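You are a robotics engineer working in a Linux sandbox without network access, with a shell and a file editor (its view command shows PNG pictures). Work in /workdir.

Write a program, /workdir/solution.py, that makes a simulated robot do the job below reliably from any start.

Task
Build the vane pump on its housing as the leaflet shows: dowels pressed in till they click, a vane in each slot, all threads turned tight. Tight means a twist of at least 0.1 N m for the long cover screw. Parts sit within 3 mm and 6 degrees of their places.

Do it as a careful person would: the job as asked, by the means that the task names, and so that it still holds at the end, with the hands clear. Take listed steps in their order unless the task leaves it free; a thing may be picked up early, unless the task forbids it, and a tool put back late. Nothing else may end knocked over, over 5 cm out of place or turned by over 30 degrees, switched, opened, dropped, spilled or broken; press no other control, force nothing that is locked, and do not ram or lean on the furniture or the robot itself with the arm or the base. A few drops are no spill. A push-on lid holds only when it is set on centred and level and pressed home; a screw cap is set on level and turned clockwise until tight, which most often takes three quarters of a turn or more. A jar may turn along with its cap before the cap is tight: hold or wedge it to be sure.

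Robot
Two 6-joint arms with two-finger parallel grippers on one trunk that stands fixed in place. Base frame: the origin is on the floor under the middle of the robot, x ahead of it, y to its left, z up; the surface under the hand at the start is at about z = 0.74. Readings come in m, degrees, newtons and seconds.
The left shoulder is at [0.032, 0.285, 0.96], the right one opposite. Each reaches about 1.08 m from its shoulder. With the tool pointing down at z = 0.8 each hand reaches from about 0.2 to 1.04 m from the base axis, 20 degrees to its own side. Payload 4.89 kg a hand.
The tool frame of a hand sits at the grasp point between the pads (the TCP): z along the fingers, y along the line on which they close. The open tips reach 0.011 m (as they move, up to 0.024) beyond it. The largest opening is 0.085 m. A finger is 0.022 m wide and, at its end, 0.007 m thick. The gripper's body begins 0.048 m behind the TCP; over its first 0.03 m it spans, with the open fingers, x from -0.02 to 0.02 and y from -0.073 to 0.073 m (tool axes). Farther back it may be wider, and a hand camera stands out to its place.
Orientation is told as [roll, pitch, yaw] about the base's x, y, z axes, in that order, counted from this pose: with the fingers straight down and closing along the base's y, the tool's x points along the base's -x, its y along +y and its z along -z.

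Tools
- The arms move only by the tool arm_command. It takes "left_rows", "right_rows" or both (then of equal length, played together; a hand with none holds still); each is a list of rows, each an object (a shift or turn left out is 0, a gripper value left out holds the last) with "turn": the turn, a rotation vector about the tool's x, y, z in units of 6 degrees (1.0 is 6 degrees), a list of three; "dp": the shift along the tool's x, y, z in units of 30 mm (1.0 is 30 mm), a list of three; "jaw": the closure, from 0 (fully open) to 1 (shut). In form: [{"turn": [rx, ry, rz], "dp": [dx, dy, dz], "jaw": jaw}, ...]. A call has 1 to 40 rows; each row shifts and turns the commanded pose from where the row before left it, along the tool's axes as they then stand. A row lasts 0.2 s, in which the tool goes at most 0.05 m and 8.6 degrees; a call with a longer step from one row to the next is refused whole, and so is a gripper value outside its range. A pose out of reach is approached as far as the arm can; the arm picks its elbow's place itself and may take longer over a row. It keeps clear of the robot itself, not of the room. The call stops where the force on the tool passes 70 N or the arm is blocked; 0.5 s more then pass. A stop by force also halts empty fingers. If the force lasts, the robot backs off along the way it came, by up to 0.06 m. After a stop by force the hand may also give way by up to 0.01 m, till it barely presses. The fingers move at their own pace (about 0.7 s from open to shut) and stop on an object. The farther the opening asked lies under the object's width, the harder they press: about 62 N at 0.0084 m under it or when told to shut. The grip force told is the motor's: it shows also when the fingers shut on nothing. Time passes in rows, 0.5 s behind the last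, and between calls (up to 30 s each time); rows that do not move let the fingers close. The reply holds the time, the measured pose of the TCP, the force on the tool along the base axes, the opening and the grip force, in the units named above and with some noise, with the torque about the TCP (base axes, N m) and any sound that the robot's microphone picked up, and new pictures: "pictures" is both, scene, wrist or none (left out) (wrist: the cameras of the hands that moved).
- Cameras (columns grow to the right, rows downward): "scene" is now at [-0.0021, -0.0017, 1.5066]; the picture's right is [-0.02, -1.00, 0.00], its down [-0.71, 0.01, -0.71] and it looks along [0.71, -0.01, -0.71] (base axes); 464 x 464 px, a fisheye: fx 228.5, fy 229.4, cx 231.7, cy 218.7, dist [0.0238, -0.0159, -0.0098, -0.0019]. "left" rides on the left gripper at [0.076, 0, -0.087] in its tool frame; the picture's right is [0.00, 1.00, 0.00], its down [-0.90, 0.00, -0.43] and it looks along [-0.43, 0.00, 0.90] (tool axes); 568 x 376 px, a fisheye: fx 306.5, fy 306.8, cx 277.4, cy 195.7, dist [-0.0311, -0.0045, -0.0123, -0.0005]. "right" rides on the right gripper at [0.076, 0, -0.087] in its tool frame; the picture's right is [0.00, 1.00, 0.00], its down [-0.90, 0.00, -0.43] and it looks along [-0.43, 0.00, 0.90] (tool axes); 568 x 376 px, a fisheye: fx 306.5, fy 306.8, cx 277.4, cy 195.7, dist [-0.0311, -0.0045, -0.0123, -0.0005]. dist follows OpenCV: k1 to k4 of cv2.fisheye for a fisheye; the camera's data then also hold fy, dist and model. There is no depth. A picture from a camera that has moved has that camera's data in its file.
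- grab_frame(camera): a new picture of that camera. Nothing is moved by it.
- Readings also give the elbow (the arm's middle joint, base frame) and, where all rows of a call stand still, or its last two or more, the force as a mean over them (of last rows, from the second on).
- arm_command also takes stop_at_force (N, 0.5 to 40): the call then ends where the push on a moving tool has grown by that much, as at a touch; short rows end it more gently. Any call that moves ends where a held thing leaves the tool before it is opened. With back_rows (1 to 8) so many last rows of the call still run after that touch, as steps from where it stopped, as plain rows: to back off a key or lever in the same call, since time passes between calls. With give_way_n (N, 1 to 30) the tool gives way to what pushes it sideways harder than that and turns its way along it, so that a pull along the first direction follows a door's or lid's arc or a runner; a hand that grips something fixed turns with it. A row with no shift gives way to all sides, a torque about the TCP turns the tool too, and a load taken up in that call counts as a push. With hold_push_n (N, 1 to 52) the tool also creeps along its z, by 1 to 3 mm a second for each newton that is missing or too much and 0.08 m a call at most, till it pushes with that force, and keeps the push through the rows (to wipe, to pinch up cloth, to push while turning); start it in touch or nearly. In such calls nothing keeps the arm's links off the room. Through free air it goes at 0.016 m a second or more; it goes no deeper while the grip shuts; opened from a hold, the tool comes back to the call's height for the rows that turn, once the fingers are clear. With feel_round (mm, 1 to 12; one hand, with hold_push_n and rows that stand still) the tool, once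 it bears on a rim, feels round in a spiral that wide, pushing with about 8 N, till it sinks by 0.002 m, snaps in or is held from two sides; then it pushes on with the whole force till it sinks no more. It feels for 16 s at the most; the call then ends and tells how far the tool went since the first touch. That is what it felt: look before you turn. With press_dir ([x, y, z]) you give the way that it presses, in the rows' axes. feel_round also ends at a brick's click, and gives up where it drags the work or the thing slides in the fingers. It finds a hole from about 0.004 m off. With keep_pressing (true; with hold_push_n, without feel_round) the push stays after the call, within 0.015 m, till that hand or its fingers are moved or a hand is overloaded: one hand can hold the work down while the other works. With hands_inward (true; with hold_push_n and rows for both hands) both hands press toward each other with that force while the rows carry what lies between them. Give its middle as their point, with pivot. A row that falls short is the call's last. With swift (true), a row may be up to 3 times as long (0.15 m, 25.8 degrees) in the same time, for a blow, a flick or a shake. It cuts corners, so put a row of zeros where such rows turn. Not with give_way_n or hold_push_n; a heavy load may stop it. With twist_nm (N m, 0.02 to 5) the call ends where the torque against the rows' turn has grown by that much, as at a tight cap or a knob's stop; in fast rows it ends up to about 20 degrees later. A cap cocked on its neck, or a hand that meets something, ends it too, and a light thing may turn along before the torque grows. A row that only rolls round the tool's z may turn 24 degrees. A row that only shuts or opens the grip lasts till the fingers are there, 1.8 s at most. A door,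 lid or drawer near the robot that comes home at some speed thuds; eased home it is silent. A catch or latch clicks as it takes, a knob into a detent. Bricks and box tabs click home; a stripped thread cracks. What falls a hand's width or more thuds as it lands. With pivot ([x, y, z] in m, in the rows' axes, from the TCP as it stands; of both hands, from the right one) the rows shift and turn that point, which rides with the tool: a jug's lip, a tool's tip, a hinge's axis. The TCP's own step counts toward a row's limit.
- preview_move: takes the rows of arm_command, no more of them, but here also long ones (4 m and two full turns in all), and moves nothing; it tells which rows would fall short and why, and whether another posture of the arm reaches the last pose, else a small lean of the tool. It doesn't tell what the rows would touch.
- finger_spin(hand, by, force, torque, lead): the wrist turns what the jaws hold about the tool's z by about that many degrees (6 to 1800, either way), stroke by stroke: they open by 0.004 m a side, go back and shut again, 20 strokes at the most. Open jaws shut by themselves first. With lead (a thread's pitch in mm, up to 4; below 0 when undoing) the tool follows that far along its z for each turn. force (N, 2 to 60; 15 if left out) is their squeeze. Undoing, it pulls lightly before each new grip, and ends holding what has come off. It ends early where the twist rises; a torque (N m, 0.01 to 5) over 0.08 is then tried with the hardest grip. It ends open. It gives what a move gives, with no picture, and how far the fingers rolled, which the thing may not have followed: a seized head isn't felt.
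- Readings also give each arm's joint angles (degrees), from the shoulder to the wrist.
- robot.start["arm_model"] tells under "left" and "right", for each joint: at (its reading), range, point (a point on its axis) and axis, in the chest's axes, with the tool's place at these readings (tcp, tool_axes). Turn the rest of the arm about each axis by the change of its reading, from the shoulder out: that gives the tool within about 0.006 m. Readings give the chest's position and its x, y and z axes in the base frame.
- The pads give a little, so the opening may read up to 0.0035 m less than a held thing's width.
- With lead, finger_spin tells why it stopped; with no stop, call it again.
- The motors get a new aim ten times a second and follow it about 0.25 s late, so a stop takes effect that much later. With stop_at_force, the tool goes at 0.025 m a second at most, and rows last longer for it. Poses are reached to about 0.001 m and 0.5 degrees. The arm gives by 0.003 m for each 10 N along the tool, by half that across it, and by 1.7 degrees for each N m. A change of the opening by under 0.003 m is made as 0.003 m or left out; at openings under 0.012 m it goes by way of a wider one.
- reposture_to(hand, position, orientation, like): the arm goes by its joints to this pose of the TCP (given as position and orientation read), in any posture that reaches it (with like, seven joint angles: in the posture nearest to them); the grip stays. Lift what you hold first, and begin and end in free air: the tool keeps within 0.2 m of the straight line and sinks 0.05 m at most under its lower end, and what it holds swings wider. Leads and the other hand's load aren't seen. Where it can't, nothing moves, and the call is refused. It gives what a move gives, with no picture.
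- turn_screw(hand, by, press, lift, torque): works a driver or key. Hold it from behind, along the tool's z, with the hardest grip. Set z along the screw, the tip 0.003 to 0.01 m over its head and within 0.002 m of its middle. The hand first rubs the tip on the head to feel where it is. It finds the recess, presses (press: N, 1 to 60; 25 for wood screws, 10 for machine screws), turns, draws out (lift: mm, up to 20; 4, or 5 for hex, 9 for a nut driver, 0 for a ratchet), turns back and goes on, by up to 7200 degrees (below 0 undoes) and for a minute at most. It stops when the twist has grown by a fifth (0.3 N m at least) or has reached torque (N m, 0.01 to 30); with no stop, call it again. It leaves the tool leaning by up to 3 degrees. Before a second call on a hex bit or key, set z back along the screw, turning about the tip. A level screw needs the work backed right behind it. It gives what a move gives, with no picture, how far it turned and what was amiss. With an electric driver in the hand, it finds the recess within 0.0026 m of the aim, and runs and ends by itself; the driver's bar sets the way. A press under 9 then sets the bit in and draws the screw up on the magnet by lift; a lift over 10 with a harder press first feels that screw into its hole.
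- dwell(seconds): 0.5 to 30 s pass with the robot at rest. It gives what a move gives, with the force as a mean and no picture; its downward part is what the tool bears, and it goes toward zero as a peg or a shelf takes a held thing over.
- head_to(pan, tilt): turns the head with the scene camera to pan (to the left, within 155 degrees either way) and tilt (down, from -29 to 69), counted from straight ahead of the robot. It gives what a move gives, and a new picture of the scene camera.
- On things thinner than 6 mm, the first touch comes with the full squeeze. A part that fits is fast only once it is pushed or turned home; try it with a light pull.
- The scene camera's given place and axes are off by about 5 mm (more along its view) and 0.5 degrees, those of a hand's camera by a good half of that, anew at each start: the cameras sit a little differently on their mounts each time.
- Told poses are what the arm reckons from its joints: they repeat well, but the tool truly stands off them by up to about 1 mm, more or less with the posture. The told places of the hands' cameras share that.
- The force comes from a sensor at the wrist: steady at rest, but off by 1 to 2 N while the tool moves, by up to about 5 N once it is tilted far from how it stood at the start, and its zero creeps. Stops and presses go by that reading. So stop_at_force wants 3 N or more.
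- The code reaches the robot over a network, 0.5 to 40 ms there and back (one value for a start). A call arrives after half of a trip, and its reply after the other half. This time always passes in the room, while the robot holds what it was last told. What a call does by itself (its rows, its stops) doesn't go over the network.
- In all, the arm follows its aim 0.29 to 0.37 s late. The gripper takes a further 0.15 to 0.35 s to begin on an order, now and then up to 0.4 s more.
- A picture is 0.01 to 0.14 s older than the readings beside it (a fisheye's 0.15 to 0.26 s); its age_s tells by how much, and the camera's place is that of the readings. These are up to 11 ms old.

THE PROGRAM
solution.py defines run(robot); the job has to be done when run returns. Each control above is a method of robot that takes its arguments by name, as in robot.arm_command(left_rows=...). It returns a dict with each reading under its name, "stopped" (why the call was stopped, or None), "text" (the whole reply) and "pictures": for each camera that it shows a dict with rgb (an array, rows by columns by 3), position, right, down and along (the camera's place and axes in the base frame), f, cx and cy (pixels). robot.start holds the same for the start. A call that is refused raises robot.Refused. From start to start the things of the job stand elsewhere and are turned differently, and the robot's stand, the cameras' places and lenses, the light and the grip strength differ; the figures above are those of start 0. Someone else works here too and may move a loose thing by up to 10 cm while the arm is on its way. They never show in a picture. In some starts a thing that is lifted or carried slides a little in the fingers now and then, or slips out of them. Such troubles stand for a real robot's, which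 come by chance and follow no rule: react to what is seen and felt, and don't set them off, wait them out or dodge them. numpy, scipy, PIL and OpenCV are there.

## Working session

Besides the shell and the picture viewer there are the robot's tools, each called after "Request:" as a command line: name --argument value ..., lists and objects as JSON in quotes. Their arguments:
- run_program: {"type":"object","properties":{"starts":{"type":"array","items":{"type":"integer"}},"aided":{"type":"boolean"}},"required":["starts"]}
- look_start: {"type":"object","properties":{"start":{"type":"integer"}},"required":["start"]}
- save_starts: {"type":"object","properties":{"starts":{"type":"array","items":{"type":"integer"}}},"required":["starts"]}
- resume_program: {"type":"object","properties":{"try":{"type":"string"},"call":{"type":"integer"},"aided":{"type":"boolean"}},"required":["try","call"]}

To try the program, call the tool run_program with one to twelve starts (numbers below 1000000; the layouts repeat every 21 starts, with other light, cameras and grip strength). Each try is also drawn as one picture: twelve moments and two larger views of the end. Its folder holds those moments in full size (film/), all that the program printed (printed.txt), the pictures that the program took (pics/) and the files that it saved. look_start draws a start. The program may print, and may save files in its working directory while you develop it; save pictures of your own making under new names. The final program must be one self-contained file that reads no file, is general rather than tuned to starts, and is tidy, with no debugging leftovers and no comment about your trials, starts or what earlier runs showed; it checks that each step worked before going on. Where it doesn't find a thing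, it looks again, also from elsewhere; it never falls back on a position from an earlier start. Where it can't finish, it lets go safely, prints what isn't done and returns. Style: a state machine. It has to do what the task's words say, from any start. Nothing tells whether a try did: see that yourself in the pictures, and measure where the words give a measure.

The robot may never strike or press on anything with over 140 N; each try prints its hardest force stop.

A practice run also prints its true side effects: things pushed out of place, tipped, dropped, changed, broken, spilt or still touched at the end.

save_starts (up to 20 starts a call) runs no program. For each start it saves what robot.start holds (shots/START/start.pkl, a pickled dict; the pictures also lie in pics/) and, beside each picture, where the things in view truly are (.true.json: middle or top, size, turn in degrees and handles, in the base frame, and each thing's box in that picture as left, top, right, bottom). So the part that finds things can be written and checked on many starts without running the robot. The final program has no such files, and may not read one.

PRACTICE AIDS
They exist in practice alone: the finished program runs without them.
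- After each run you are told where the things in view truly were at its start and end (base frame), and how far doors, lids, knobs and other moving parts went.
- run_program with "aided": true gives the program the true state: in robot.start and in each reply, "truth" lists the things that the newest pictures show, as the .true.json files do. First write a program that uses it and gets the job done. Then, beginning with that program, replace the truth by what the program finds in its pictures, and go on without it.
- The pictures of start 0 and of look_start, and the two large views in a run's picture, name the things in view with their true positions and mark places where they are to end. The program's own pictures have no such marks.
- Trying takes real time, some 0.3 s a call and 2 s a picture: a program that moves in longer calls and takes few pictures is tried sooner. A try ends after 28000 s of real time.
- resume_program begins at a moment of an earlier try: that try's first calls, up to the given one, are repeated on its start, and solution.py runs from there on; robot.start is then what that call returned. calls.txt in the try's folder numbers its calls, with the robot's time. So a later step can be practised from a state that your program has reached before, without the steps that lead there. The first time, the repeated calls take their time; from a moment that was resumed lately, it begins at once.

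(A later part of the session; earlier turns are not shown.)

```bash
cd /workdir; cat src/h_job.py
```

```text
# ----------------------------------------------------------------------------------------------------- the job

STEPS = ((SEAL, 1, "set_seal"), (DOWEL, 2, "set_dowel"), (PLATE, 1, "set_plate"), (RING, 1, "set_ring"),
         (ROTOR, 1, "set_rotor"), (VANE, 6, "set_vane"), (COVER, 1, "set_cover"), (SCREW, 2, "set_screw"))
PRESSED = {SEAL: "press_seal", DOWEL: "press_dowel"}
LAYERS = (PLATE, RING, COVER)
SURVEY = ((756, 400, 0), (756, 240, 0), (756, 80, 0), (870, 80, -14), (870, 240, -14), (870, 400, -14))  # x, y, pitch
SURVEY_SHIFTS = ((0, 0), (-50, 70), (-70, -60))
WIDE_LOOKS = ((40, 0, 170), (0, 0, 170), (40, 0, 250), (-50, 0, 200))
NEAR_LOOKS = ((40, 0, 50), (45, 0, 80), (10, 0, 80), (45, 0, 130), (0, 0, 130), (-40, 0, 130), (40, 0, 250))
PATIENCE = 6  # setbacks in a row
MOST_STATES = 160  # the whole job takes about 50


class Job(Workplace):
    """The state machine. Each state does one step, checks it and names the next."""

    def __init__(self, robot):
        super().__init__(robot)
        self.surveys = 0
        self.overview = []
        self.setbacks = 0
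        self.furthest = 0

    def run(self, state="survey"):
        for _ in range(MOST_STATES):
            snapshot(self, state)  # dev
            try:
                state = getattr(self, state)()
            except (Setback, self.robot.Refused) as setback:
                print(f"{state}: {setback}")
                trace(f"!! {state}: {setback}")  # dev
                self.setbacks += 1
                state = "recover"
            if state == "done" or self.setbacks > PATIENCE:
                break
        snapshot(self, "done")  # dev
        if state != "done":
            self.give_up()

    def choose(self):
        """Names the first step of the leaflet that is not done."""
        done = sum(1 + thing.fast for thing in self.built())
        if done > self.furthest:
            self.furthest, self.setbacks = done, 0
        if self.strays():
            return "find_stray"
        if any(thing.shape.tilt for thing in self.bench.things):
            return "stand_up"
        if self.built(SCREW) and all(screw.fast for screw in self.bench.all(SCREW)):
            return "finish"
        if self.strain(self.housing.pose) > LONGEST_STRETCH - 8:
            return "move_housing"
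        for shape, count, state in STEPS:
            if shape in PRESSED and not all(thing.fast for thing in self.built(shape)):
                return PRESSED[shape]
            if len(self.built(shape)) < count:
                return state
        return "tighten"

    def recover(self):
        for arm in self.arms:
            if arm.held:
                self.put_back(arm)
        return "find_stray" if self.strays() else "survey"

    def finish(self):
        for arm in self.arms:
            if arm.held:
                self.put_back(arm)
            self.park(arm)
        print("The pump is built.")
        return "done"

    def give_up(self):
        for arm in self.arms:
            for step in (self.put_back, self.lay_down, self.park):
                with contextlib.suppress(Setback, self.robot.Refused):
                    if arm.held or step == self.park:
                        step(arm)
        missing = [f"{count - len(self.built(shape))} x {shape.name} not built in"
                   for shape, count, _ in STEPS if len(self.built(shape)) < count]
        loose = [f"{thing.shape.name} not fast" for thing in self.built() if thing.shape in (SEAL, DOWEL, SCREW) and not thing.fast]
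        print("Not done:", "; ".join(missing + loose) or "tidying up")

    def lay_down(self, arm):
        """Lets go of the held thing on whatever is under it."""
        arm.feel((0, 0, TABLE - arm.aim[2, 3]), force=5.0)
        self.release(arm, arm.at @ inverse(arm.held.grip), 10.0)

    # ------------------------------------------------------------------------------------------ the pump so far

    @property
    def housing(self):
        return self.bench.one(HOUSING)

    def built(self, *shapes):
        return [thing for thing in self.bench.things
                if thing.host and thing.host is self.housing and (not shapes or thing.shape in shapes)]

    def spares(self, shape):
        """The things of that kind that are still to be built in, those outside their rack first."""
        spares = [thing for thing in self.bench.all(shape) if thing.host is not self.housing]
        return sorted(spares, key=lambda thing: thing.host is not None)

    def pump_shape(self):
        """What the pump looks like from above."""
        top = max(self.built(*LAYERS), key=lambda layer: layer.seat[2, 3], default=None)
        if top is None:
            return HOUSING
        return Shape("pump", edges_at(top.seat, top.shape.face), HOUSING.solids, cores=HOUSING.cores,
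                     more=FLANGE + [edges_at(top.seat, edges) for edges in top.shape.more])

    def strain(self, m):
        """How far an arm has to stretch at most to work on a pump that stands there."""
        needs = [(arm, 200.0) for arm in self.arms] + [(self.handiest(self.bench.one(STAND).pose), 330.0)]
        return max(arm.posture(aimed(DOWN, m[:3, 3], (45, 0, height))).stretch for arm, height in needs)

    def sight_pump(self, arm, orientation):
        """Measures where the pump stands, from close by."""
        shape, spots = self.pump_shape(), CLOSE_LOOKS
        if arm.held and arm.held.shape is DRIVER:
            spots = ((45, 0, 260), (60, 0, 290))
        elif arm.held and arm.held.shape in LAYERS:
            spots = CLOSE_LOOKS[1:]
        for m in itertools.islice(self.vantage(arm, carry(self.housing.pose, (0, 0, shape.face[0, 2])), orientation, spots), 2):
            self.travel(arm, m)
            view = self.look(arm)
            match = fit([view], shape, self.housing.pose, reaches=(6, 4, 2, 1.5), boxes=self.in_the_way(arm, self.housing))
            trace(f"   pump {np.round(step_between(self.housing.pose, match.pose)[[0, 1, 5]], 2)} sup {match.support:.2f} seen {match.seen:.2f}")  # dev
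            if match.support > 0.55 and match.seen > 0.3:
                self.bench.shift(self.housing, pose(*match.pose[:2, 3], TABLE, yaw_of(match.pose)))
                return view
        raise Setback("the pump is not where it was")

    # -------------------------------------------------------------------------------------------- getting ready

    def survey(self):
        """Looks over the whole bench with both hands, from other places each time."""
        dx, dy = SURVEY_SHIFTS[self.surveys % len(SURVEY_SHIFTS)]
        self.surveys += 1
        self.overview = []
        for arm in self.arms:
            self.park(arm)
        for arm in self.arms:
            self.overview.append([])
            for x, y, pitch in SURVEY:
                arm.move(pose(x + dx, (y + dy) * arm.side, TABLE + 305 - 1.4 * pitch, pitch=pitch) @ DOWN, opening=FULL_OPENING)
                self.overview[-1].append(arm.look())
            self.park(arm)
        return "take_stock"

    def take_stock(self):
        views, pump = sum(self.overview, []), self.pump_shape()
        elsewhere = [thing.shape.upright for thing in self.bench.things
                     if thing.strayed or thing.shape.tilt or thing.pose[2, 3] > TABLE + 5]
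        wanted = [pump] + [shape for shape in LOOSE[1:] + RACKS if shape not in elsewhere]
        found = recognise(self.overview, wanted) | find_stand(views)
        for shape, m in found.items():
            thing = self.bench.one(HOUSING if shape is pump else shape)
            trace(f"   {shape.name} {show(m)}")  # dev
            if thing is None:
                thing = Thing(shape, with_socket_ahead(views, m) if shape is DOWEL_RACK else m)
                kind, seats = STOCK.get(shape, (None, []))
                self.bench.things += [thing] + [Thing(kind, thing.pose @ seat, thing, seat) for seat in seats]
            elif shape not in STOCK:
                self.bench.shift(thing, min(turned_alike(shape, m), key=lambda m: abs(step_between(thing.pose, m)[5])))
        calibrated = all(arm.calibrated for arm in self.arms)
        for shape in wanted + [STAND]:
            thing = self.bench.one(shape)
            if shape in found or thing and shape in STOCK:
                continue
            if shape not in LOOSE[1:] or thing and not calibrated:
                raise Setback(f"no {shape.name} is found")
            if thing:
                raise thing.missed("is not found")
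            self.bench.things.append(Thing(shape, pose(800.0, 0.0, TABLE), strayed=True, searches=1))  # it may have toppled
        if not (calibrated and self.strays()):
            self.bench.chart(self.overview)
        return "choose" if calibrated else "calibrate"

    def calibrate(self):
        stand = self.bench.one(STAND)
        for arm in self.arms:
            if not arm.calibrated:
                parts = [thing for thing in self.bench.things if thing.shape in LAYERS + (HOUSING,) and thing.stands]
                parts.sort(key=lambda thing: max(arm.stretch_to(thing.pose), 700) - 25 * (thing.shape is HOUSING)
                           - 0.5 * min(apart(thing.pose, stand.pose), 260))
                self.calibrate_on(arm, parts[self.setbacks // 2 % len(parts)])
        for thing in self.bench.things:
            if thing.host is None and thing.stands:
                self.bench.shift(thing, search_near(sum(self.overview, []), thing.shape, thing.pose, 12.0))
                trace(f"   {thing.shape.name} {show(thing.pose)}")  # dev
        self.bench.chart(self.overview)
        return "choose"

    def move_housing(self):
        """Stands the housing where both arms can work on it."""
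        candidates = [pose(x, y, TABLE, yaw) for x, y, yaw
                      in itertools.product(range(660, 830, 10), range(-200, 201, 10), (0, 30, -30, 60, -60, 90))]
        candidates = [m for m in candidates if self.strain(m) < LONGEST_STRETCH - 14]
        loose = [thing for thing in self.bench.things if thing.shape in LOOSE[1:] and thing.host is None]
        loose.sort(key=lambda thing: apart(thing.pose, pose(720.0)))
        for blockers in itertools.chain(*(itertools.combinations(loose, count) for count in range(4))):
            spots = sorted(self.bench.spots(HOUSING, candidates, [self.housing, *blockers]),
                           key=lambda spot: self.strain(spot[1]) - 2 * min(spot[0], 45))
            if spots:
                break
        else:
            raise Setback("there is no place for the housing")
        trace(f"   spots {[(round(s[0]), show(s[1])) for s in spots[:2]]} {[b.shape.name for b in blockers]}")  # dev
        if blockers:
            self.draw_near(blockers[0], keep_free=spots[0][1])
            return "choose"
        for _, spot in spots[:6]:
            plan = self.plan(self.housing, turned_alike(HOUSING, spot), HOLDS[HOUSING], HOLDS[HOUSING].grips())
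            if plan:
                self.take(self.housing, plan)
                self.set_down(plan.arm, plan.goal)
                self.locate(plan.arm, self.housing, self.look(plan.arm), within=10.0)
                return "choose"
        self.drag(self.housing)
        return "choose"

    # ------------------------------------------------------------------------------------------ things that fell

    def strays(self):
        return [thing for thing in self.bench.things if thing.strayed and thing is not self.housing]

    def find_stray(self):
        """Looks for a thing round where it was last known to be; if that has failed, all over the bench."""
        thing = self.strays()[0]
        kind, ring = thing.shape.upright, self.bench.one(RING)
        thing.searches += 1
        if thing.searches == 3 and kind in (SEAL, DOWEL) and ring.stands:  # it may lie in the ring's bore
            thing.pose = ring.pose
            self.draw_near(ring, keep_free=ring.pose)
        if thing.searches % 2:
            views, area = self.views_round(pose(*thing.pose[:2, 3], TABLE + kind.height), WIDE_LOOKS), around(thing.pose, 220.0)
        else:
            self.survey()
            self.take_stock()
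            views, area = sum(self.overview, []), (BENCH_X, BENCH_Y)
        tried, sightings = [], []
        for guess, shape in likely_lies(views, kind, *area, self.bench):
            if len(tried) < 4 and guess.support > 0.35 and all(apart(guess.pose, m) > 14 for m in tried):
                tried.append(guess.pose)
                close = self.views_round(raised(guess.pose, shape.height), NEAR_LOOKS)
                sightings += likely_lies(close, kind, *around(guess.pose, 14.0), self.bench)[:1]
                if sightings and sightings[-1][0].support > 0.55:
                    break
        for match, shape in sorted(sightings, key=lambda entry: -entry[0].support):
            if match.support > 0.45:
                return self.found(thing, shape, pose(*match.pose[:3, 3], yaw_of(match.pose)))
        raise Setback(f"the {kind.name} is not found")

    def found(self, thing, shape, m):
        rack, seats = self.bench.vacancies(shape)
        for seat in seats:
            if size((rack.pose @ seat - m)[:3, 3]) < 3:
                thing.host, thing.seat = rack, seat
        if shape is thing.shape is SEAL_ON_RIM and abs(step_between(thing.pose, m)[5]) > 90:
            m = m @ pose(yaw=180)  # its face hardly shows, but it is known how it was laid
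        thing.shape, thing.misses = shape, 1
        self.bench.shift(thing, m)
        return "choose"

    def stand_up(self):
        """Turns a toppled thing upright in the air. Where no grip does that, it is turned into a lie that is nearer to
        upright, or laid in a better place."""
        thing = next(thing for thing in self.bench.things if thing.shape.tilt)
        shape = thing.shape
        rack, seats = self.bench.vacancies(shape.upright)
        lies = [other for other in lies_of(shape) if other.tilt < shape.tilt] + [shape]
        if shape is DOWEL_LEANING:  # its slant is too uncertain to set it straight into a hole
            lies = [DOWEL_LYING]
        ways = [(then, HOLDS[shape], list(HOLDS[shape].grips(shape, then))) for then in lies]
        ways += [(shape, hold, list(hold.grips(hold.steepest))) for lie, hold in OTHER_HOLDS if lie is shape]
        for margin, (then, hold, grips) in itertools.product((0.0, -1.0), ways):
            racked = then in (DOWEL, SCREW)
            if racked:
                goals = [m for seat in seats for m in turned_alike(then, rack.pose @ seat)]
            else:
                goals = [m for m in self.handy_spots(thing, then) if not then.tilt or abs(yaw_of(m)) > 85]
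            turn = then.lie @ inverse(shape.lie)
            for thing.pose in turned_alike(shape, thing.pose):
                plan = self.plan(thing, [goal @ turn for goal in goals], hold, grips, margin)
                if plan:
                    trace(f"   turn to {then.tilt} by {hold.width} {plan.arm.hand} take {show(thing.pose @ plan.grip @ DOWN)} put {show(plan.goal @ plan.grip @ DOWN)}")  # dev
                    self.take(thing, plan)
                    thing.take_as(then)
                    if racked:
                        thing.host, thing.seat = rack, inverse(rack.pose) @ plan.goal @ inverse(turn)
                        self.put_back(plan.arm)
                    else:
                        self.set_down(plan.arm, plan.goal @ inverse(turn))
                    if then.tilt or then is SEAL:
                        thing.stray()
                    return "choose"
        if shape.upright is VANE and self.spares(VANE):  # they make room as they are built in
            return "set_vane"
        made_room = self.make_room(thing)
        thing.stray()
        if not made_room:
            raise Setback(f"no grip gets at the {shape.name}")
        return "choose"

    # ---------------------------------------------------------------------------------------- the leaflet's steps

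    def fetch(self, thing, places, lift):
        """Gets the thing into a hand that can bring it `lift` over one of the places; tells the arm and that place."""
        hold = HOLDS[thing.shape]
        for _ in range(5):
            goals = [raised(self.housing.pose @ place, lift) for place in places]
            arm = next((arm for arm in self.arms if arm.held is thing), None)
            if arm:
                goal = self.best_goal(arm, thing, thing.grip, thing.hold.width, goals)
                if goal is not None:
                    return arm, inverse(self.housing.pose) @ raised(goal, -lift)
                break
            plan = self.plan(thing, goals, hold, hold.grips(hold.steepest))
            if plan:
                trace(f"   plan {plan.arm.hand} take {show(thing.pose @ plan.grip @ DOWN)} put {show(plan.goal @ plan.grip @ DOWN)}")  # dev
                self.take(thing, plan)
            elif thing.host is None:
                self.draw_near(thing)
        raise Setback(f"no arm can bring the {thing.shape.name} to its place")

    def bring(self, thing, places, entry, lift=0.0):
        """Holds the thing over that one of the places which suits the arm. `entry` is how high over its place it
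        first meets the pump, `lift` how high over it the fingers let go."""
        arm, place = self.fetch(thing, places, lift)
        view = self.sight_pump(arm, self.housing.pose @ place @ thing.grip)
        self.check_grip(arm, view)
        if thing.shape is VANE:
            self.sight_rotor(arm, view)
            place = min(self.free_slots(), key=lambda slot: apart(slot, place))
        height = max(entry + 10, self.pump_shape().face[0, 2] + 8 - place[2, 3])
        self.travel(arm, raised(self.housing.pose @ place, height) @ thing.grip)
        if not self.check_grip(arm, self.look(arm)) and thing.shape is not DRIVER:
            self.shed(arm)
            raise Setback(f"the {thing.shape.name} has shifted in the fingers")
        return arm, place

    def leave(self, arm, place):
        arm.held.host, arm.held.seat = self.housing, place
        self.release(arm, self.housing.pose @ place, 8.0)

    def build_in(self, thing, places, entry, rest=0.0, force=10.0):
        arm, place = self.bring(thing, places, entry, rest)
        self.lower(arm, self.housing.pose @ place, entry, rest, force)
        self.leave(arm, place)
        return arm

    def set_seal(self):
        """Starts the seal in its bore while it is still held, since it would tip if it were let go on the rim."""
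        arm, place = self.bring(self.spares(SEAL)[0], turned_alike(SEAL, pose(0, 0, 26)), 8.0, lift=6.0)
        self.lower(arm, self.housing.pose @ place, 8.0, 5.2, 10.0, feel_round=2)
        self.leave(arm, place)
        return "choose"

    def press_seal(self):
        """Presses the seal in till the fingertips stand as low on it as on the housing's face."""
        seal = self.bench.one(SEAL)
        arm = min(self.arms, key=lambda arm: apart(arm.at, seal.pose))
        self.sight_pump(arm, arm.upright_at(seal.pose))
        arm.correct_level(self.touch(arm, carry(self.housing.pose, (-34, 0, 34)), 8.0))
        arm.move(raised(arm.aim, 25))
        top = carry(seal.pose, (0, 0, 8))
        left = self.touch(arm, top, 12.0)
        for force in (35, 50, 50):
            if left > 0.8 and apart(arm.at, seal.pose) < 4:
                arm.press(force)
                left = self.tips_over(arm, top)
        seal.fast = left <= 0.8 and apart(arm.at, seal.pose) < 4
        arm.move(raised(arm.aim, 40))
        if not seal.fast:
            raise Setback("the lip seal does not go home")
        return "choose"

    def set_dowel(self):
        dowel = self.spares(DOWEL)[0]
        x, y = DOWEL_HOLES[len(self.built(DOWEL))]
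        arm, place = self.bring(dowel, turned_alike(DOWEL, pose(x, y, 24)), 10.0, lift=4.0)
        clicks = arm.clicks
        self.lower(arm, self.housing.pose @ place, 10.0, 6.4, 14.0)
        if arm.clicks == clicks:
            arm.press(24)
        self.over(arm, self.housing.pose @ place)  # dev
        dowel.fast = arm.clicks > clicks
        self.leave(arm, place)
        return "choose"

    def press_dowel(self):
        dowel = next(dowel for dowel in self.built(DOWEL) if not dowel.fast)
        arm = min(self.arms, key=lambda arm: apart(arm.at, dowel.pose))
        if apart(arm.at, dowel.pose) > 20:
            self.sight_pump(arm, arm.upright_at(dowel.pose))
        top, clicks = carry(dowel.pose, (0, 0, 46)), arm.clicks
        self.touch(arm, top, 12.0)
        arm.push_to_click()
        dowel.fast = arm.clicks > clicks or abs(self.touch(arm, top, 6.0)) < 1.0
        arm.move(raised(arm.aim, 30))
        if not dowel.fast:
            raise Setback("the dowel has not clicked")
        return "choose"

    def set_layer(self, shape, height, entry):
        arm = self.build_in(self.spares(shape)[0], turned_alike(shape, pose(0, 0, height)), entry)
        self.sight_pump(arm, arm.aim)
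        return "choose"

    def set_plate(self):
        return self.set_layer(PLATE, 34.0, 36.0)

    def set_ring(self):
        return self.set_layer(RING, 42.0, 28.0)

    def set_rotor(self):
        arm = self.build_in(self.spares(ROTOR)[0], turned_alike(ROTOR, pose(0, 0, 23)), 20.0)
        self.sight_rotor(arm, self.sight_pump(arm, arm.aim))
        return "choose"

    def sight_rotor(self, arm, view):
        """Measures how the rotor stands in the pump."""
        rotor = self.bench.one(ROTOR)
        boxes = self.in_the_way(arm, self.housing, *self.built())
        match = fit([view], ROTOR, rotor.pose, (1, 1, 0.3, 0.05, 0.05, 10), (4, 3, 2, 1.5), boxes)
        trace(f"   rotor {np.round(step_between(rotor.pose, match.pose), 2)} {match.support:.2f}")  # dev
        if match.support < 0.5:
            raise Setback("the rotor does not sit in its place")
        rotor.pose = pose(*match.pose[:2, 3], rotor.pose[2, 3], yaw_of(match.pose))
        rotor.seat = inverse(self.housing.pose) @ rotor.pose

    def free_slots(self):
        slots = [m @ pose(15.0, 0, 19) for m in turned_alike(ROTOR, self.bench.one(ROTOR).seat)]
        return [slot for slot in slots if all(apart(slot, vane.seat) > 7 for vane in self.built(VANE))]

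    def set_vane(self):
        """Takes a vane that the fingers get at, by the end that is to point outward."""
        hold, goals = HOLDS[VANE], [raised(self.housing.pose @ slot, 10) for slot in self.free_slots()]
        for steepest, vane, _ in itertools.product((1.0, hold.steepest), self.spares(VANE), range(2)):
            if self.plan(vane, goals, hold, hold.grips(steepest)):
                break
            vane.pose = vane.pose @ pose(yaw=180)
            vane.seat = vane.seat @ pose(yaw=180) if vane.host else None
        arm = self.build_in(vane, self.free_slots(), 20.0, rest=10.0, force=5.0)
        if slot_is_empty(self.sight_pump(arm, arm.aim), vane.pose):
            vane.stray()
            raise Setback("the vane is not in its slot")
        return "choose"

    def set_cover(self):
        return self.set_layer(COVER, 62.0, 12.0)

    def set_screw(self):
        x, y = SCREW_HOLES[len(self.built(SCREW))]
        self.build_in(self.spares(SCREW)[0], turned_alike(SCREW, pose(x, y, 27)), 45.0, rest=7.0, force=6.0)
        return "choose"

    def tighten(self):
        """Runs a screw down with the electric driver till its clutch clicks."""
        screw = next(screw for screw in self.built(SCREW) if not screw.fast)
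        places = [screw.seat @ pose(0, 0, 49, yaw) for yaw in range(0, 360, 15)]
        arm, place = self.bring(self.bench.one(DRIVER), places, 12.0, lift=12.0)
        head = self.housing.pose @ place
        for attempt in range(5):
            arm.settle(raised(shifted(head, spiral(attempt, 2.5)), 12.5) @ arm.held.grip, within=0.8)
            clicks = arm.clicks
            arm.take_note(self.robot.turn_screw(hand=arm.hand, by=3600, press=10, lift=4, torque=0.2))
            arm.take_aim()
            self.check_grip(arm, self.look(arm))
            screw.fast = self.over(arm, head) < 0.0 and arm.clicks > clicks
            arm.move(backed(arm.aim, 30), stride=15.0)
            if screw.fast:
                return "choose"
        raise Setback("the screw does not get tight")


def run(robot):
    Job(robot).run()
```

```bash
cd /workdir; cat src/d_hand.py; cat tools/st.sh; cat tools/sd.sh
```

```text
# ------------------------------------------------------------------------------------------- the hand and the arm

FULL_OPENING = 85.2
UPPER_ARM, FOREARM = 425.0, 392.0
LONGEST_STRETCH = 808.0  # from the shoulder to the wrist, with the elbow still a little bent


def tip_reach(opening):
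    """How far the fingertips stand out beyond the TCP."""
    return -32.5 + float(np.sqrt(57.15 ** 2 - (opening / 2 - 6) ** 2))


def fingers(opening, margin=0.0):
    """The fingers and their links as boxes in the tool's frame."""
    h, tip, m = opening / 2, tip_reach(opening), margin
    parts = []
    for side in (-1, 1):
        parts += [Box.spanning((-11 - m, 11 + m), (side * (h - m), side * (h + 7 + m)), (tip - 38, tip + m)),
                  Box.spanning((-7 - m, 7 + m), (side * h, side * (h + 14 + m)), (tip - 45, tip - 9 + m)),
                  Box.spanning((-19, 19), (side * (h - m), side * (h + 18)), (tip - 70, tip - 47 + m)),
                  Box.spanning((-10, 10), (side * h, side * (h + 35)), (tip - 70, tip - 44 + m)),
                  Box.spanning((-10, 10), (side * h * 0.6, side * min(h + 52, 73)), (-80, tip - 57))]
    return parts + [Box.spanning((-20, 20), (-40, 40), (-80, -50))]


def hand_balls(opening):
    """The hand as balls (x, y, z, radius) in the tool's frame."""
    h, tip = opening / 2, tip_reach(opening)
    balls = [(80, 0, -100, 30), (45, 0, -112, 26), (0, 0, -110, 44), (0, 0, -150, 44), (0, 0, -195, 44)]
    for side in (-1, 1):
        balls += [(x, side * (h + y), tip - z, 1.5) for x in (-11, -4, 4, 11) for y in (0.5, 7) for z in (0, 9, 22, 36)]
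        balls += [(x, side * (h + 14), tip - z, 1.5) for x in (-7, 7) for z in (9, 22, 36)]
        balls += [(0, side * (h + 16), tip - 62, 23), (0, side * min(h + 36, 56), -72, 22), (0, side * 18, -78, 30)]
    return np.array(balls, float)


def jaw_balls(opening):
    """The room between the pads as balls: whatever is there gets gripped."""
    places = itertools.product(np.linspace(-10, 10, 6), np.arange(-opening / 2, opening / 2, 3.0), (0.5, 10, 20))
    return np.array([(x, y, tip_reach(opening) - back, 1.0) for x, y, back in places])


@dataclass
class Posture:
    """How an arm stands to bring its tool to a pose."""
    stretch: float
    heading: float
    twist: float  # of the last joint
    balls: np.ndarray

    @staticmethod
    def of(side, tool):
        shoulder = np.array([60.0, 420.0 * side, 960.0])
        hand = tool[:3, 3] - 242 * tool[:3, 2]
        x, y, _ = hand - shoulder
        heading = np.arctan2(y, x) + side * np.arcsin(134 / max(np.hypot(x, y), 140))
        ahead, across = np.array([np.cos(heading), np.sin(heading), 0]), np.array([-np.sin(heading), np.cos(heading), 0])
        link = np.cross(tool[:3, 2], across)
        link /= size(link)
        wrist = hand - 100 * link
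        outer = wrist + 127 * side * across
        along, up = (wrist - shoulder) @ ahead, wrist[2] - shoulder[2]
        stretch = float(np.hypot(along, up))
        lift = np.arctan2(up, along) + np.arccos(min((stretch ** 2 + UPPER_ARM ** 2 - FOREARM ** 2)
                                                     / (2 * stretch * UPPER_ARM), 1.0))
        elbow = shoulder + UPPER_ARM * (np.cos(lift) * ahead + (0, 0, np.sin(lift)))
        centres = np.vstack([np.linspace(hand, wrist, 4), np.linspace(wrist, outer, 4), np.linspace(outer, elbow, 10)])
        twist = np.degrees(np.arctan2(-tool[:3, 1] @ link, -tool[:3, 0] @ link))
        return Posture(stretch, float(np.degrees(heading)), float(twist), np.c_[centres, np.full(len(centres), 60.0)])

    @property
    def possible(self):
        return self.stretch < LONGEST_STRETCH and abs(self.twist) < 165


def backed(tool, distance):
    return nudged(tool, (0.0, 0.0, -distance, 0.0, 0.0, 0.0))


class Arm:
    """One arm with its gripper and camera, moved by poses instead of rows."""

    def __init__(self, robot, hand):
        self.robot, self.hand = robot, hand
        self.side = 1 if hand == "left" else -1
        self.mount = np.zeros(6)  # how the camera sits off its told place
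        self.level = 0.0  # how far the told heights lie over the true ones
        self.calibrated = False
        self.held = None
        self.clicks = 0
        self.read(robot.start)
        self.take_aim()
        self.camera = inverse(self.at) @ told_place(robot.start["pictures"][hand])

    def read(self, reply):
        roll, pitch, yaw = reply[f"{self.hand}_orientation"]
        x, y, z = 1000 * np.array(reply[f"{self.hand}_position"])
        self.at = pose(x, y, z - self.level, yaw, pitch, roll) @ DOWN
        self.opening = 1000 * reply[f"{self.hand}_opening"]
        self.force = np.array(reply[f"{self.hand}_contact_force"])
        self.reply = reply

    def take_aim(self):
        """After a stop the arm aims about where it stands; the next landings tell more exactly where."""
        self.aim, self.landings = self.at, 1

    def posture(self, tool):
        return Posture.of(self.side, tool)

    def upright_at(self, m):
        """The tool's easiest pose over that one: pointing down, with the wrist not turned."""
        over = pose(*m[:2, 3], TABLE + 100)
        return over @ pose(yaw=self.posture(over @ DOWN).heading) @ DOWN

    def stretch_to(self, m):
        return self.posture(pose(*m[:2, 3], TABLE + 100) @ DOWN).stretch

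    def between(self, a, b, stride=40.0, turn=7.0):
        """Poses along a straight way, turning the way that keeps the last joint off its stops."""
        tilts, yaws = [], []
        for m in (a, b):
            axis = np.cross((0, 0, -1), m[:3, 2])
            tilts.append(axis / (size(axis) + 1e-12) * np.degrees(np.arccos(np.clip(-m[2, 2], -1, 1))))
            upright = Rotation.from_rotvec(-tilts[-1], degrees=True).as_matrix() @ m[:3, :3] @ DOWN[:3, :3]
            heading = self.posture(m).heading
            yaws.append(heading + wrapped(yaw_of(upright) - heading))
        count = int(max(size(b[:3, 3] - a[:3, 3]) / stride, np.hypot(size(tilts[1] - tilts[0]), yaws[1] - yaws[0]) / turn))
        way = []
        for t in np.linspace(0, 1, count + 2)[1:]:
            m = nudged(pose(*(a[:3, 3] + t * (b[:3, 3] - a[:3, 3]))), (0, 0, 0, *(tilts[0] + t * (tilts[1] - tilts[0]))))
            way.append(m @ pose(yaw=yaws[0] + t * (yaws[1] - yaws[0])) @ DOWN)
        return way

    def play(self, way, opening=None, **options):
        """Runs through the poses, a row for each. False if the robot stopped on the way."""
        rows = []
        for m in way:
            step = step_between(self.aim, m)
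            rows.append({"dp": (step[:3] / 30).tolist(), "turn": (step[3:] / 6).tolist()})
            self.aim = m
        if opening is not None:
            rows[0]["jaw"] = float(np.clip(1 - opening / FULL_OPENING, 0, 1))
        for first in range(0, len(rows), 40):
            if not self.take_note(self.robot.arm_command(**{f"{self.hand}_rows": rows[first:first + 40]}, **options)):
                return False
        return True

    def take_note(self, reply):
        """Reads the reply to a move. False if the move was stopped."""
        self.read(reply)
        self.clicks += len(re.findall(r"heard:.*(?:snap|click)", reply["text"]))
        if reply["stopped"]:
            self.take_aim()
        if self.held and (reply[f"{self.hand}_gripper_force"] < 3 or self.opening < 1):
            lost, self.held = self.held, None
            lost.pose = self.at @ inverse(lost.grip)
            lost.stray()
            raise Setback(f"the {lost.shape.name} has left the fingers")
        return not reply["stopped"]

    def move(self, *stops, opening=None, stride=40.0):
        """Goes through free air by way of the poses."""
        way = []
        for stop in stops:
            way += self.between(way[-1] if way else self.aim, stop, stride) + [stop]
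        if not self.play(way + way[-1:] * 2, opening):  # the still rows let the arm come to rest before a picture
            if "left the tool" in self.reply["stopped"]:  # late word of a loss that is already known
                return self.move(*stops, opening=opening, stride=stride)
            raise Setback(f"the {self.hand} arm was stopped: {self.reply['stopped']}")
        self.landings = 1 if size(self.aim[:3, 3] - self.at[:3, 3]) > 1.5 else self.landings + 1
        self.aim = nudged(self.aim, step_between(self.aim, self.at) / self.landings)

    def settle(self, target, within=0.3, tries=6):
        """Lands on the pose anew till the fingertips, or the foot of what they hold, lie close to their place."""
        tip = inverse(self.held.grip)[:3, 3] if self.held else (0, 0, 25)

        def miss():
            return size((carry(self.at, tip) - carry(target, tip))[:2])

        if size(step_between(self.aim, target)) > 0.3:
            self.move(raised(target, 4.0), target)
        for attempt in range(tries):
            if miss() < within * (1 + attempt / tries):
                break
            self.move(shifted(target, (2.5 * np.cos(2.4 * attempt), 2.5 * np.sin(2.4 * attempt), 4.0)), target)
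        trace(f"   settle {attempt} miss {miss():.2f} {np.round(step_between(target, self.at), 2)}")  # dev

    def feel(self, shift, force=5.0, stride=3.0):
        """Shifts the tool till it touches something. False if it went all the way without."""
        start, landings, way = self.aim, self.landings, np.array(shift) / size(shift)
        if self.play(self.between(start, shifted(start, shift), stride), stop_at_force=force):
            return False
        self.aim, self.landings = shifted(start, way * ((self.at[:3, 3] - start[:3, 3]) @ way)), min(landings, 4)
        return True

    def press(self, force, feel_round=None):
        """Pushes down with that force, giving way to the sides or feeling round for a hole, and eases off again."""
        down = (-self.aim[2, :3]).tolist()
        options = {"feel_round": feel_round} if feel_round else {"give_way_n": 2}
        self.play([self.aim] * 8, hold_push_n=force, press_dir=down, **options)
        self.play([self.aim] * 8, hold_push_n=2, press_dir=down, give_way_n=1)
        self.take_aim()

    def push_to_click(self, most=56.0):
        """Pushes down with the fingertips till a click, or up to the force `most`, and lets up again. The arm bends
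        sideways under the load, so each step first makes up for that."""
        start, tip, clicks = self.aim, (0, 0, tip_reach(self.opening)), self.clicks
        touched, unloaded = carry(self.at, tip), self.force
        for _ in range(16):
            step = 0.8 * (touched - carry(self.at, tip)) + 0.1 * (self.force - unloaded)
            step[2] = -3.2
            if not self.play([shifted(self.aim, step / 2)] + [shifted(self.aim, step)] * 3):
                break
            trace(f"      push {np.round(carry(self.at, tip) - touched, 1)} {self.force}")  # dev
            if self.clicks > clicks or self.force[2] > most:
                break
        self.move(raised(start, 3.0), stride=5.0)

    def grip(self, opening):
        self.play([self.aim], opening)

    def correct_level(self, error):
        self.level += error
        self.aim = raised(self.aim, -error)
        self.read(self.reply)

    def look(self):
        picture = self.robot.grab_frame(camera=self.hand)["pictures"][self.hand]
        return View(picture, self.at @ self.camera, self.mount, [box.at(self.at) for box in fingers(self.opening, 1.5)])
#!/bin/bash
# st.sh RUN : short status of every start of a run
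for d in /workdir/runs/$1_start*; do echo "--- $(basename $d): $(grep '==' $d/log.txt | tail -1 | cut -c1-50) | $(tail -1 $d/printed.txt | cut -c1-150)"; grep -E '!!|\?\?|Error|\[arm_command\] [^N]' $d/log.txt | cut -c1-${W:-170} | head -${N:-8}; done
#!/bin/bash
for d in /workdir/runs/$1_start*; do echo "--- $(basename $d): $(grep '==' $d/log.txt | tail -1 | cut -c1-50) | $(tail -1 $d/printed.txt | cut -c1-150)"; grep -E 'SLID|DROP|FOUND|!!|Error|\[arm_command\] [^N]' $d/log.txt | grep -v 'has left the fingers' | sed -E 's/ #-?[0-9]+ +/ /; s/toppled //; s/host None //' | cut -c1-${W:-130} | head -${N:-22}; done
```

```bash
cd /workdir; grep -n -A40 '== set_screw' runs/051_start20/log.txt | cut -c1-190 | head -90; ls runs/051_start20/ | head -30
```

```text
314: 469 #223 == set_screw  t=864 cpu=134
315- 469 #223    plan right take (868.8 -380.2 810.6 y-10.0 l0.0) put (675.4 -86.8 840.6 y49.0 l0.0)
316- 471 #224    locate screw rack (869.8 -399.4 740.0 y90.1 l0.0) moved [ 0.8  -0.94  0.05] sup 0.95 seen 1.00
317- 473 #225    locate screw (869.5 -380.1 744.0 y90.1 l0.0) moved [-0.67  0.24 -0.  ] sup 0.70 seen 0.56
318- 474 #225    settle 0 miss 0.51 [-0.09 -0.49  0.81 -0.   -0.1  -0.15]
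319- 476 #225    gripped screw opening 10.7 63.3 N off [-0.06 -0.    0.71 -0.   -0.1  -0.  ] F [0.  0.  0.1]
320- 479 #226    pump [ 0.11 -0.2   0.02] sup 0.94 seen 0.78
321- 479 #233    in hand screw 2.2 0.77 of [0.68 0.8  0.68 0.62 0.7  0.66 0.61]
322- 481 #240    in hand screw 2.2 0.77 of [0.72 0.85 0.68 0.73 0.67 0.76 0.77]
323- 486 #240    settle 4 miss 0.26 [ 0.35 -0.13 -0.   -0.2  -0.1  -0.29]
324- 487 #240    over [ 0.09  0.13  6.1  -0.13 -0.18  0.19] F [-0.1  0.1  0.7] open 10.5
325- 487 #240    over [ 0.09  0.13  6.1  -0.13 -0.18  0.19] F [-0.1  0.1  0.7] open 10.5
326: 489 #240 == set_screw  t=902 cpu=134
327- 489 #240    plan right take (869.8 -419.4 810.6 y-49.9 l0.0) put (668.5 -12.8 840.6 y39.0 l0.0)
328- 491 #241    locate screw rack (869.9 -399.9 739.9 y89.8 l0.0) moved [-0.44 -0.11 -0.2 ] sup 0.97 seen 1.00
329- 493 #242    locate screw (869.0 -419.8 744.0 y89.8 l0.0) moved [0.03 0.82 0.  ] sup 0.82 seen 0.56
330- 495 #242    settle 1 miss 0.66 [ 0.47 -0.51  0.21 -0.1   0.   -0.05]
331- 497 #242    gripped screw opening 10.7 64.2 N off [ 0.2  -0.   -0.19 -0.   -0.1  -0.  ] F [0.1 0.2 0.4]
332- 500 #243    pump [-0.62  0.11  0.3 ] sup 0.95 seen 0.73
333- 500 #250    in hand screw 6.3 0.74 of [0.   0.14 0.   0.16 0.   0.   0.12]
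334- 502 #257    in hand screw 12.2 0.64 of [0.28 0.28 0.19 0.24 0.24 0.21 0.3 ]
335- 507 #257 !! set_screw: the screw has shifted in the fingers
336- 507 #257 == recover  t=937 cpu=135
337- 507 #257 == find_stray  t=937 cpu=135
338- 514 #269       lies 3: 0 (681 102 740 y0) 0.88; 0 (682 99 740 y0) 0.54; 180 (680 99 740 y0) 0.48 truth []
339- 520 #271       lies 4: 0 (680 101 740 y0) 0.64; 180 (681 101 740 y0) 0.50; 0 (684 102 740 y0) 0.29 truth []
340- 520 #271    FOUND screw 0.0 [680.1 101.1 764.5] yaw 0 host None truth []
341: 520 #271 == set_screw  t=970 cpu=142
342- 520 #271    plan left take (680.1 101.1 806.6 y-20.0 l0.0) put (668.4 -12.1 840.6 y-50.7 l0.0)
343- 522 #272    locate screw (681.4 101.8 740.0 y0.0 l0.0) moved [ 1.33  0.7  -0.  ] sup 0.66 seen 0.95
344- 524 #273    locate screw (681.0 101.5 740.0 y0.0 l0.0) moved [-0.39 -0.32 -0.  ] sup 0.80 seen 0.97
345- 525 #273    settle 0 miss 0.25 [ 0.27 -0.17  0.69 -0.   -0.2  -0.1 ]
346- 527 #273    gripped screw opening 10.7 64.2 N off [ 0.39 -0.    0.09 -0.   -0.2  -0.  ] F [ 0.2 -0.4  0.4]
347- 530 #274    pump [-0.23 -0.55  0.03] sup 0.90 seen 0.73
348- 530 #281    in hand screw 2.2 0.78 of [0.7  0.84 0.8  0.66 0.74 0.69 0.68]
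349- 532 #288    in hand screw 12.2 0.69 of [0.62 0.74 0.72 0.59 0.72 0.76 0.78]
350- 533 #288    settle 0 miss 0.14 [-0.14 -0.08  0.12 -0.1  -0.    0.25]
351- 534 #288    over [-0.17 -0.18  5.78  0.13  0.06 -0.25] F [ 0.3 -0.1  0.8] open 10.7
352- 534 #288    over [-0.17 -0.18  5.78  0.13  0.06 -0.25] F [ 0.3 -0.1  0.8] open 10.7
353- 536 #288 == tighten  t=1000 cpu=142
354- 536 #288    plan right take (848.5 -520.2 948.6 y0.0 l0.0) put (675.0 -86.0 1030.6 y14.3 l0.0)
355- 539 #289    locate driver (849.9 -521.6 746.0 y-1.0 l0.0) moved [ 1.34 -1.37 -0.97] sup 0.99 seen 0.71
356- 541 #290    locate driver (849.8 -521.7 746.1 y-1.0 l0.0) moved [-0.08 -0.12 -0.07] sup 1.00 seen 0.71
357- 542 #290    settle 0 miss 0.14 [-0.   -0.13  0.31 -0.2  -0.3   0.26]
358- 544 #290    gripped driver opening 42.4 63.5 N off [ 0.2   0.    0.11 -0.   -0.3   0.  ] F [ 0.2 -0.4  0.8]
359- 547 #291    pump [ 0.9  -0.16  0.06] sup 0.86 seen 0.76
360- 547 #298    in hand driver 1.7 1.00 of [0.72 1.   0.73 0.61 0.63 0.63 0.63]
361- 547 #298    ?? SLID driver 1.7
362- 549 #305    in hand driver -0.1 1.00 of [0.98 0.73 0.59 0.64 0.62 0.56 0.52]
363- 552 #305    settle 2 miss 0.78 [ 0.25 -0.   -0.27  0.03  0.15  0.02]
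364- 553 #305       [turn_screw] the twist has grown heard: click | turned: 0.0
365- 554 #312    in hand driver 1.8 1.00 of [0.74 0.75 0.63 0.58 0.62 0.58 0.55]
366- 554 #312    over [ 2.13  0.07 -2.13  0.07 -0.45  1.08] F [ 0.9  0.1 -5.8] open 42.0
367- 555 #312 == tighten  t=1057 cpu=143
368- 557 #313    pump [ 0.28  0.17 -0.13] sup 0.84 seen 0.84
369- 557 #320    in hand driver 0.4 1.00 of [0.75 0.69 0.63 0.62 0.65 0.59 0.59]
370- 559 #327    in hand driver 0.3 1.00 of [0.7  0.67 0.63 0.61 0.59 0.58 0.59]
371- 560 #327    settle 0 miss 0.19 [ 0.35 -0.35 -0.17 -0.07 -0.05 -0.01]
372- 561 #327       [turn_screw] the twist has grown heard: click | turned: 0.0
373- 562 #334    in hand driver 0.2 1.00 of [0.7  0.65 0.6  0.56 0.5  0.49 0.44]
374- 562 #334    over [ 2.42  0.44 -2.03 -0.11 -1.85  1.21] F [ 0.8 -0.3 -5.7] open 42.0
375- 563 #334 == finish  t=1089 cpu=143
376- 565 #341    in hand driver 0.1 1.00 of [0.7  0.57 0.63 0.55 0.57 0.46 0.49]
377- 565 #342    locate driver's stand (849.5 -519.9 740.0 y0.3 l0.0) moved [0.98 0.27 0.32] sup 0.88 seen 0.44
378- 568 #342    settle 2 miss 0.32 [ 0.28  0.07  0.13 -0.07 -0.05  0.13]
379- 570 #342    over [ 1.45 -0.15  0.48 -0.03 -0.65 -0.13] F [ 2.2 -0.5  2.6] open 42.0
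380- 570 #342    over [ 1.45 -0.15  0.48 -0.03 -0.65 -0.13] F [ 2.2 -0.5  2.6] open 42.0
381- 573 #342 == done  t=1117 cpu=144
calls.txt
film
film.png
fits.pkl
lies_01.pkl
lies_02.pkl
lies_03.pkl
lies_04.pkl
log.txt
pics
printed.txt
snap_0000_survey.pkl
snap_0028_calibrate.pkl
snap_0028_take_stock.pkl
snap_0074_find_stray.pkl
snap_0107_stand_up.pkl
snap_0116_move_housing.pkl
snap_0124_recover.pkl
snap_0124_survey.pkl
snap_0151_move_housing.pkl
snap_0151_take_stock.pkl
snap_0164_set_seal.pkl
snap_0184_press_seal.pkl
snap_0196_set_dowel.pkl
snap_0221_press_dowel.pkl
snap_0232_set_dowel.pkl
snap_0252_press_dowel.pkl
snap_0264_set_plate.pkl
snap_0284_set_ring.pkl
snap_0303_set_rotor.pkl
```

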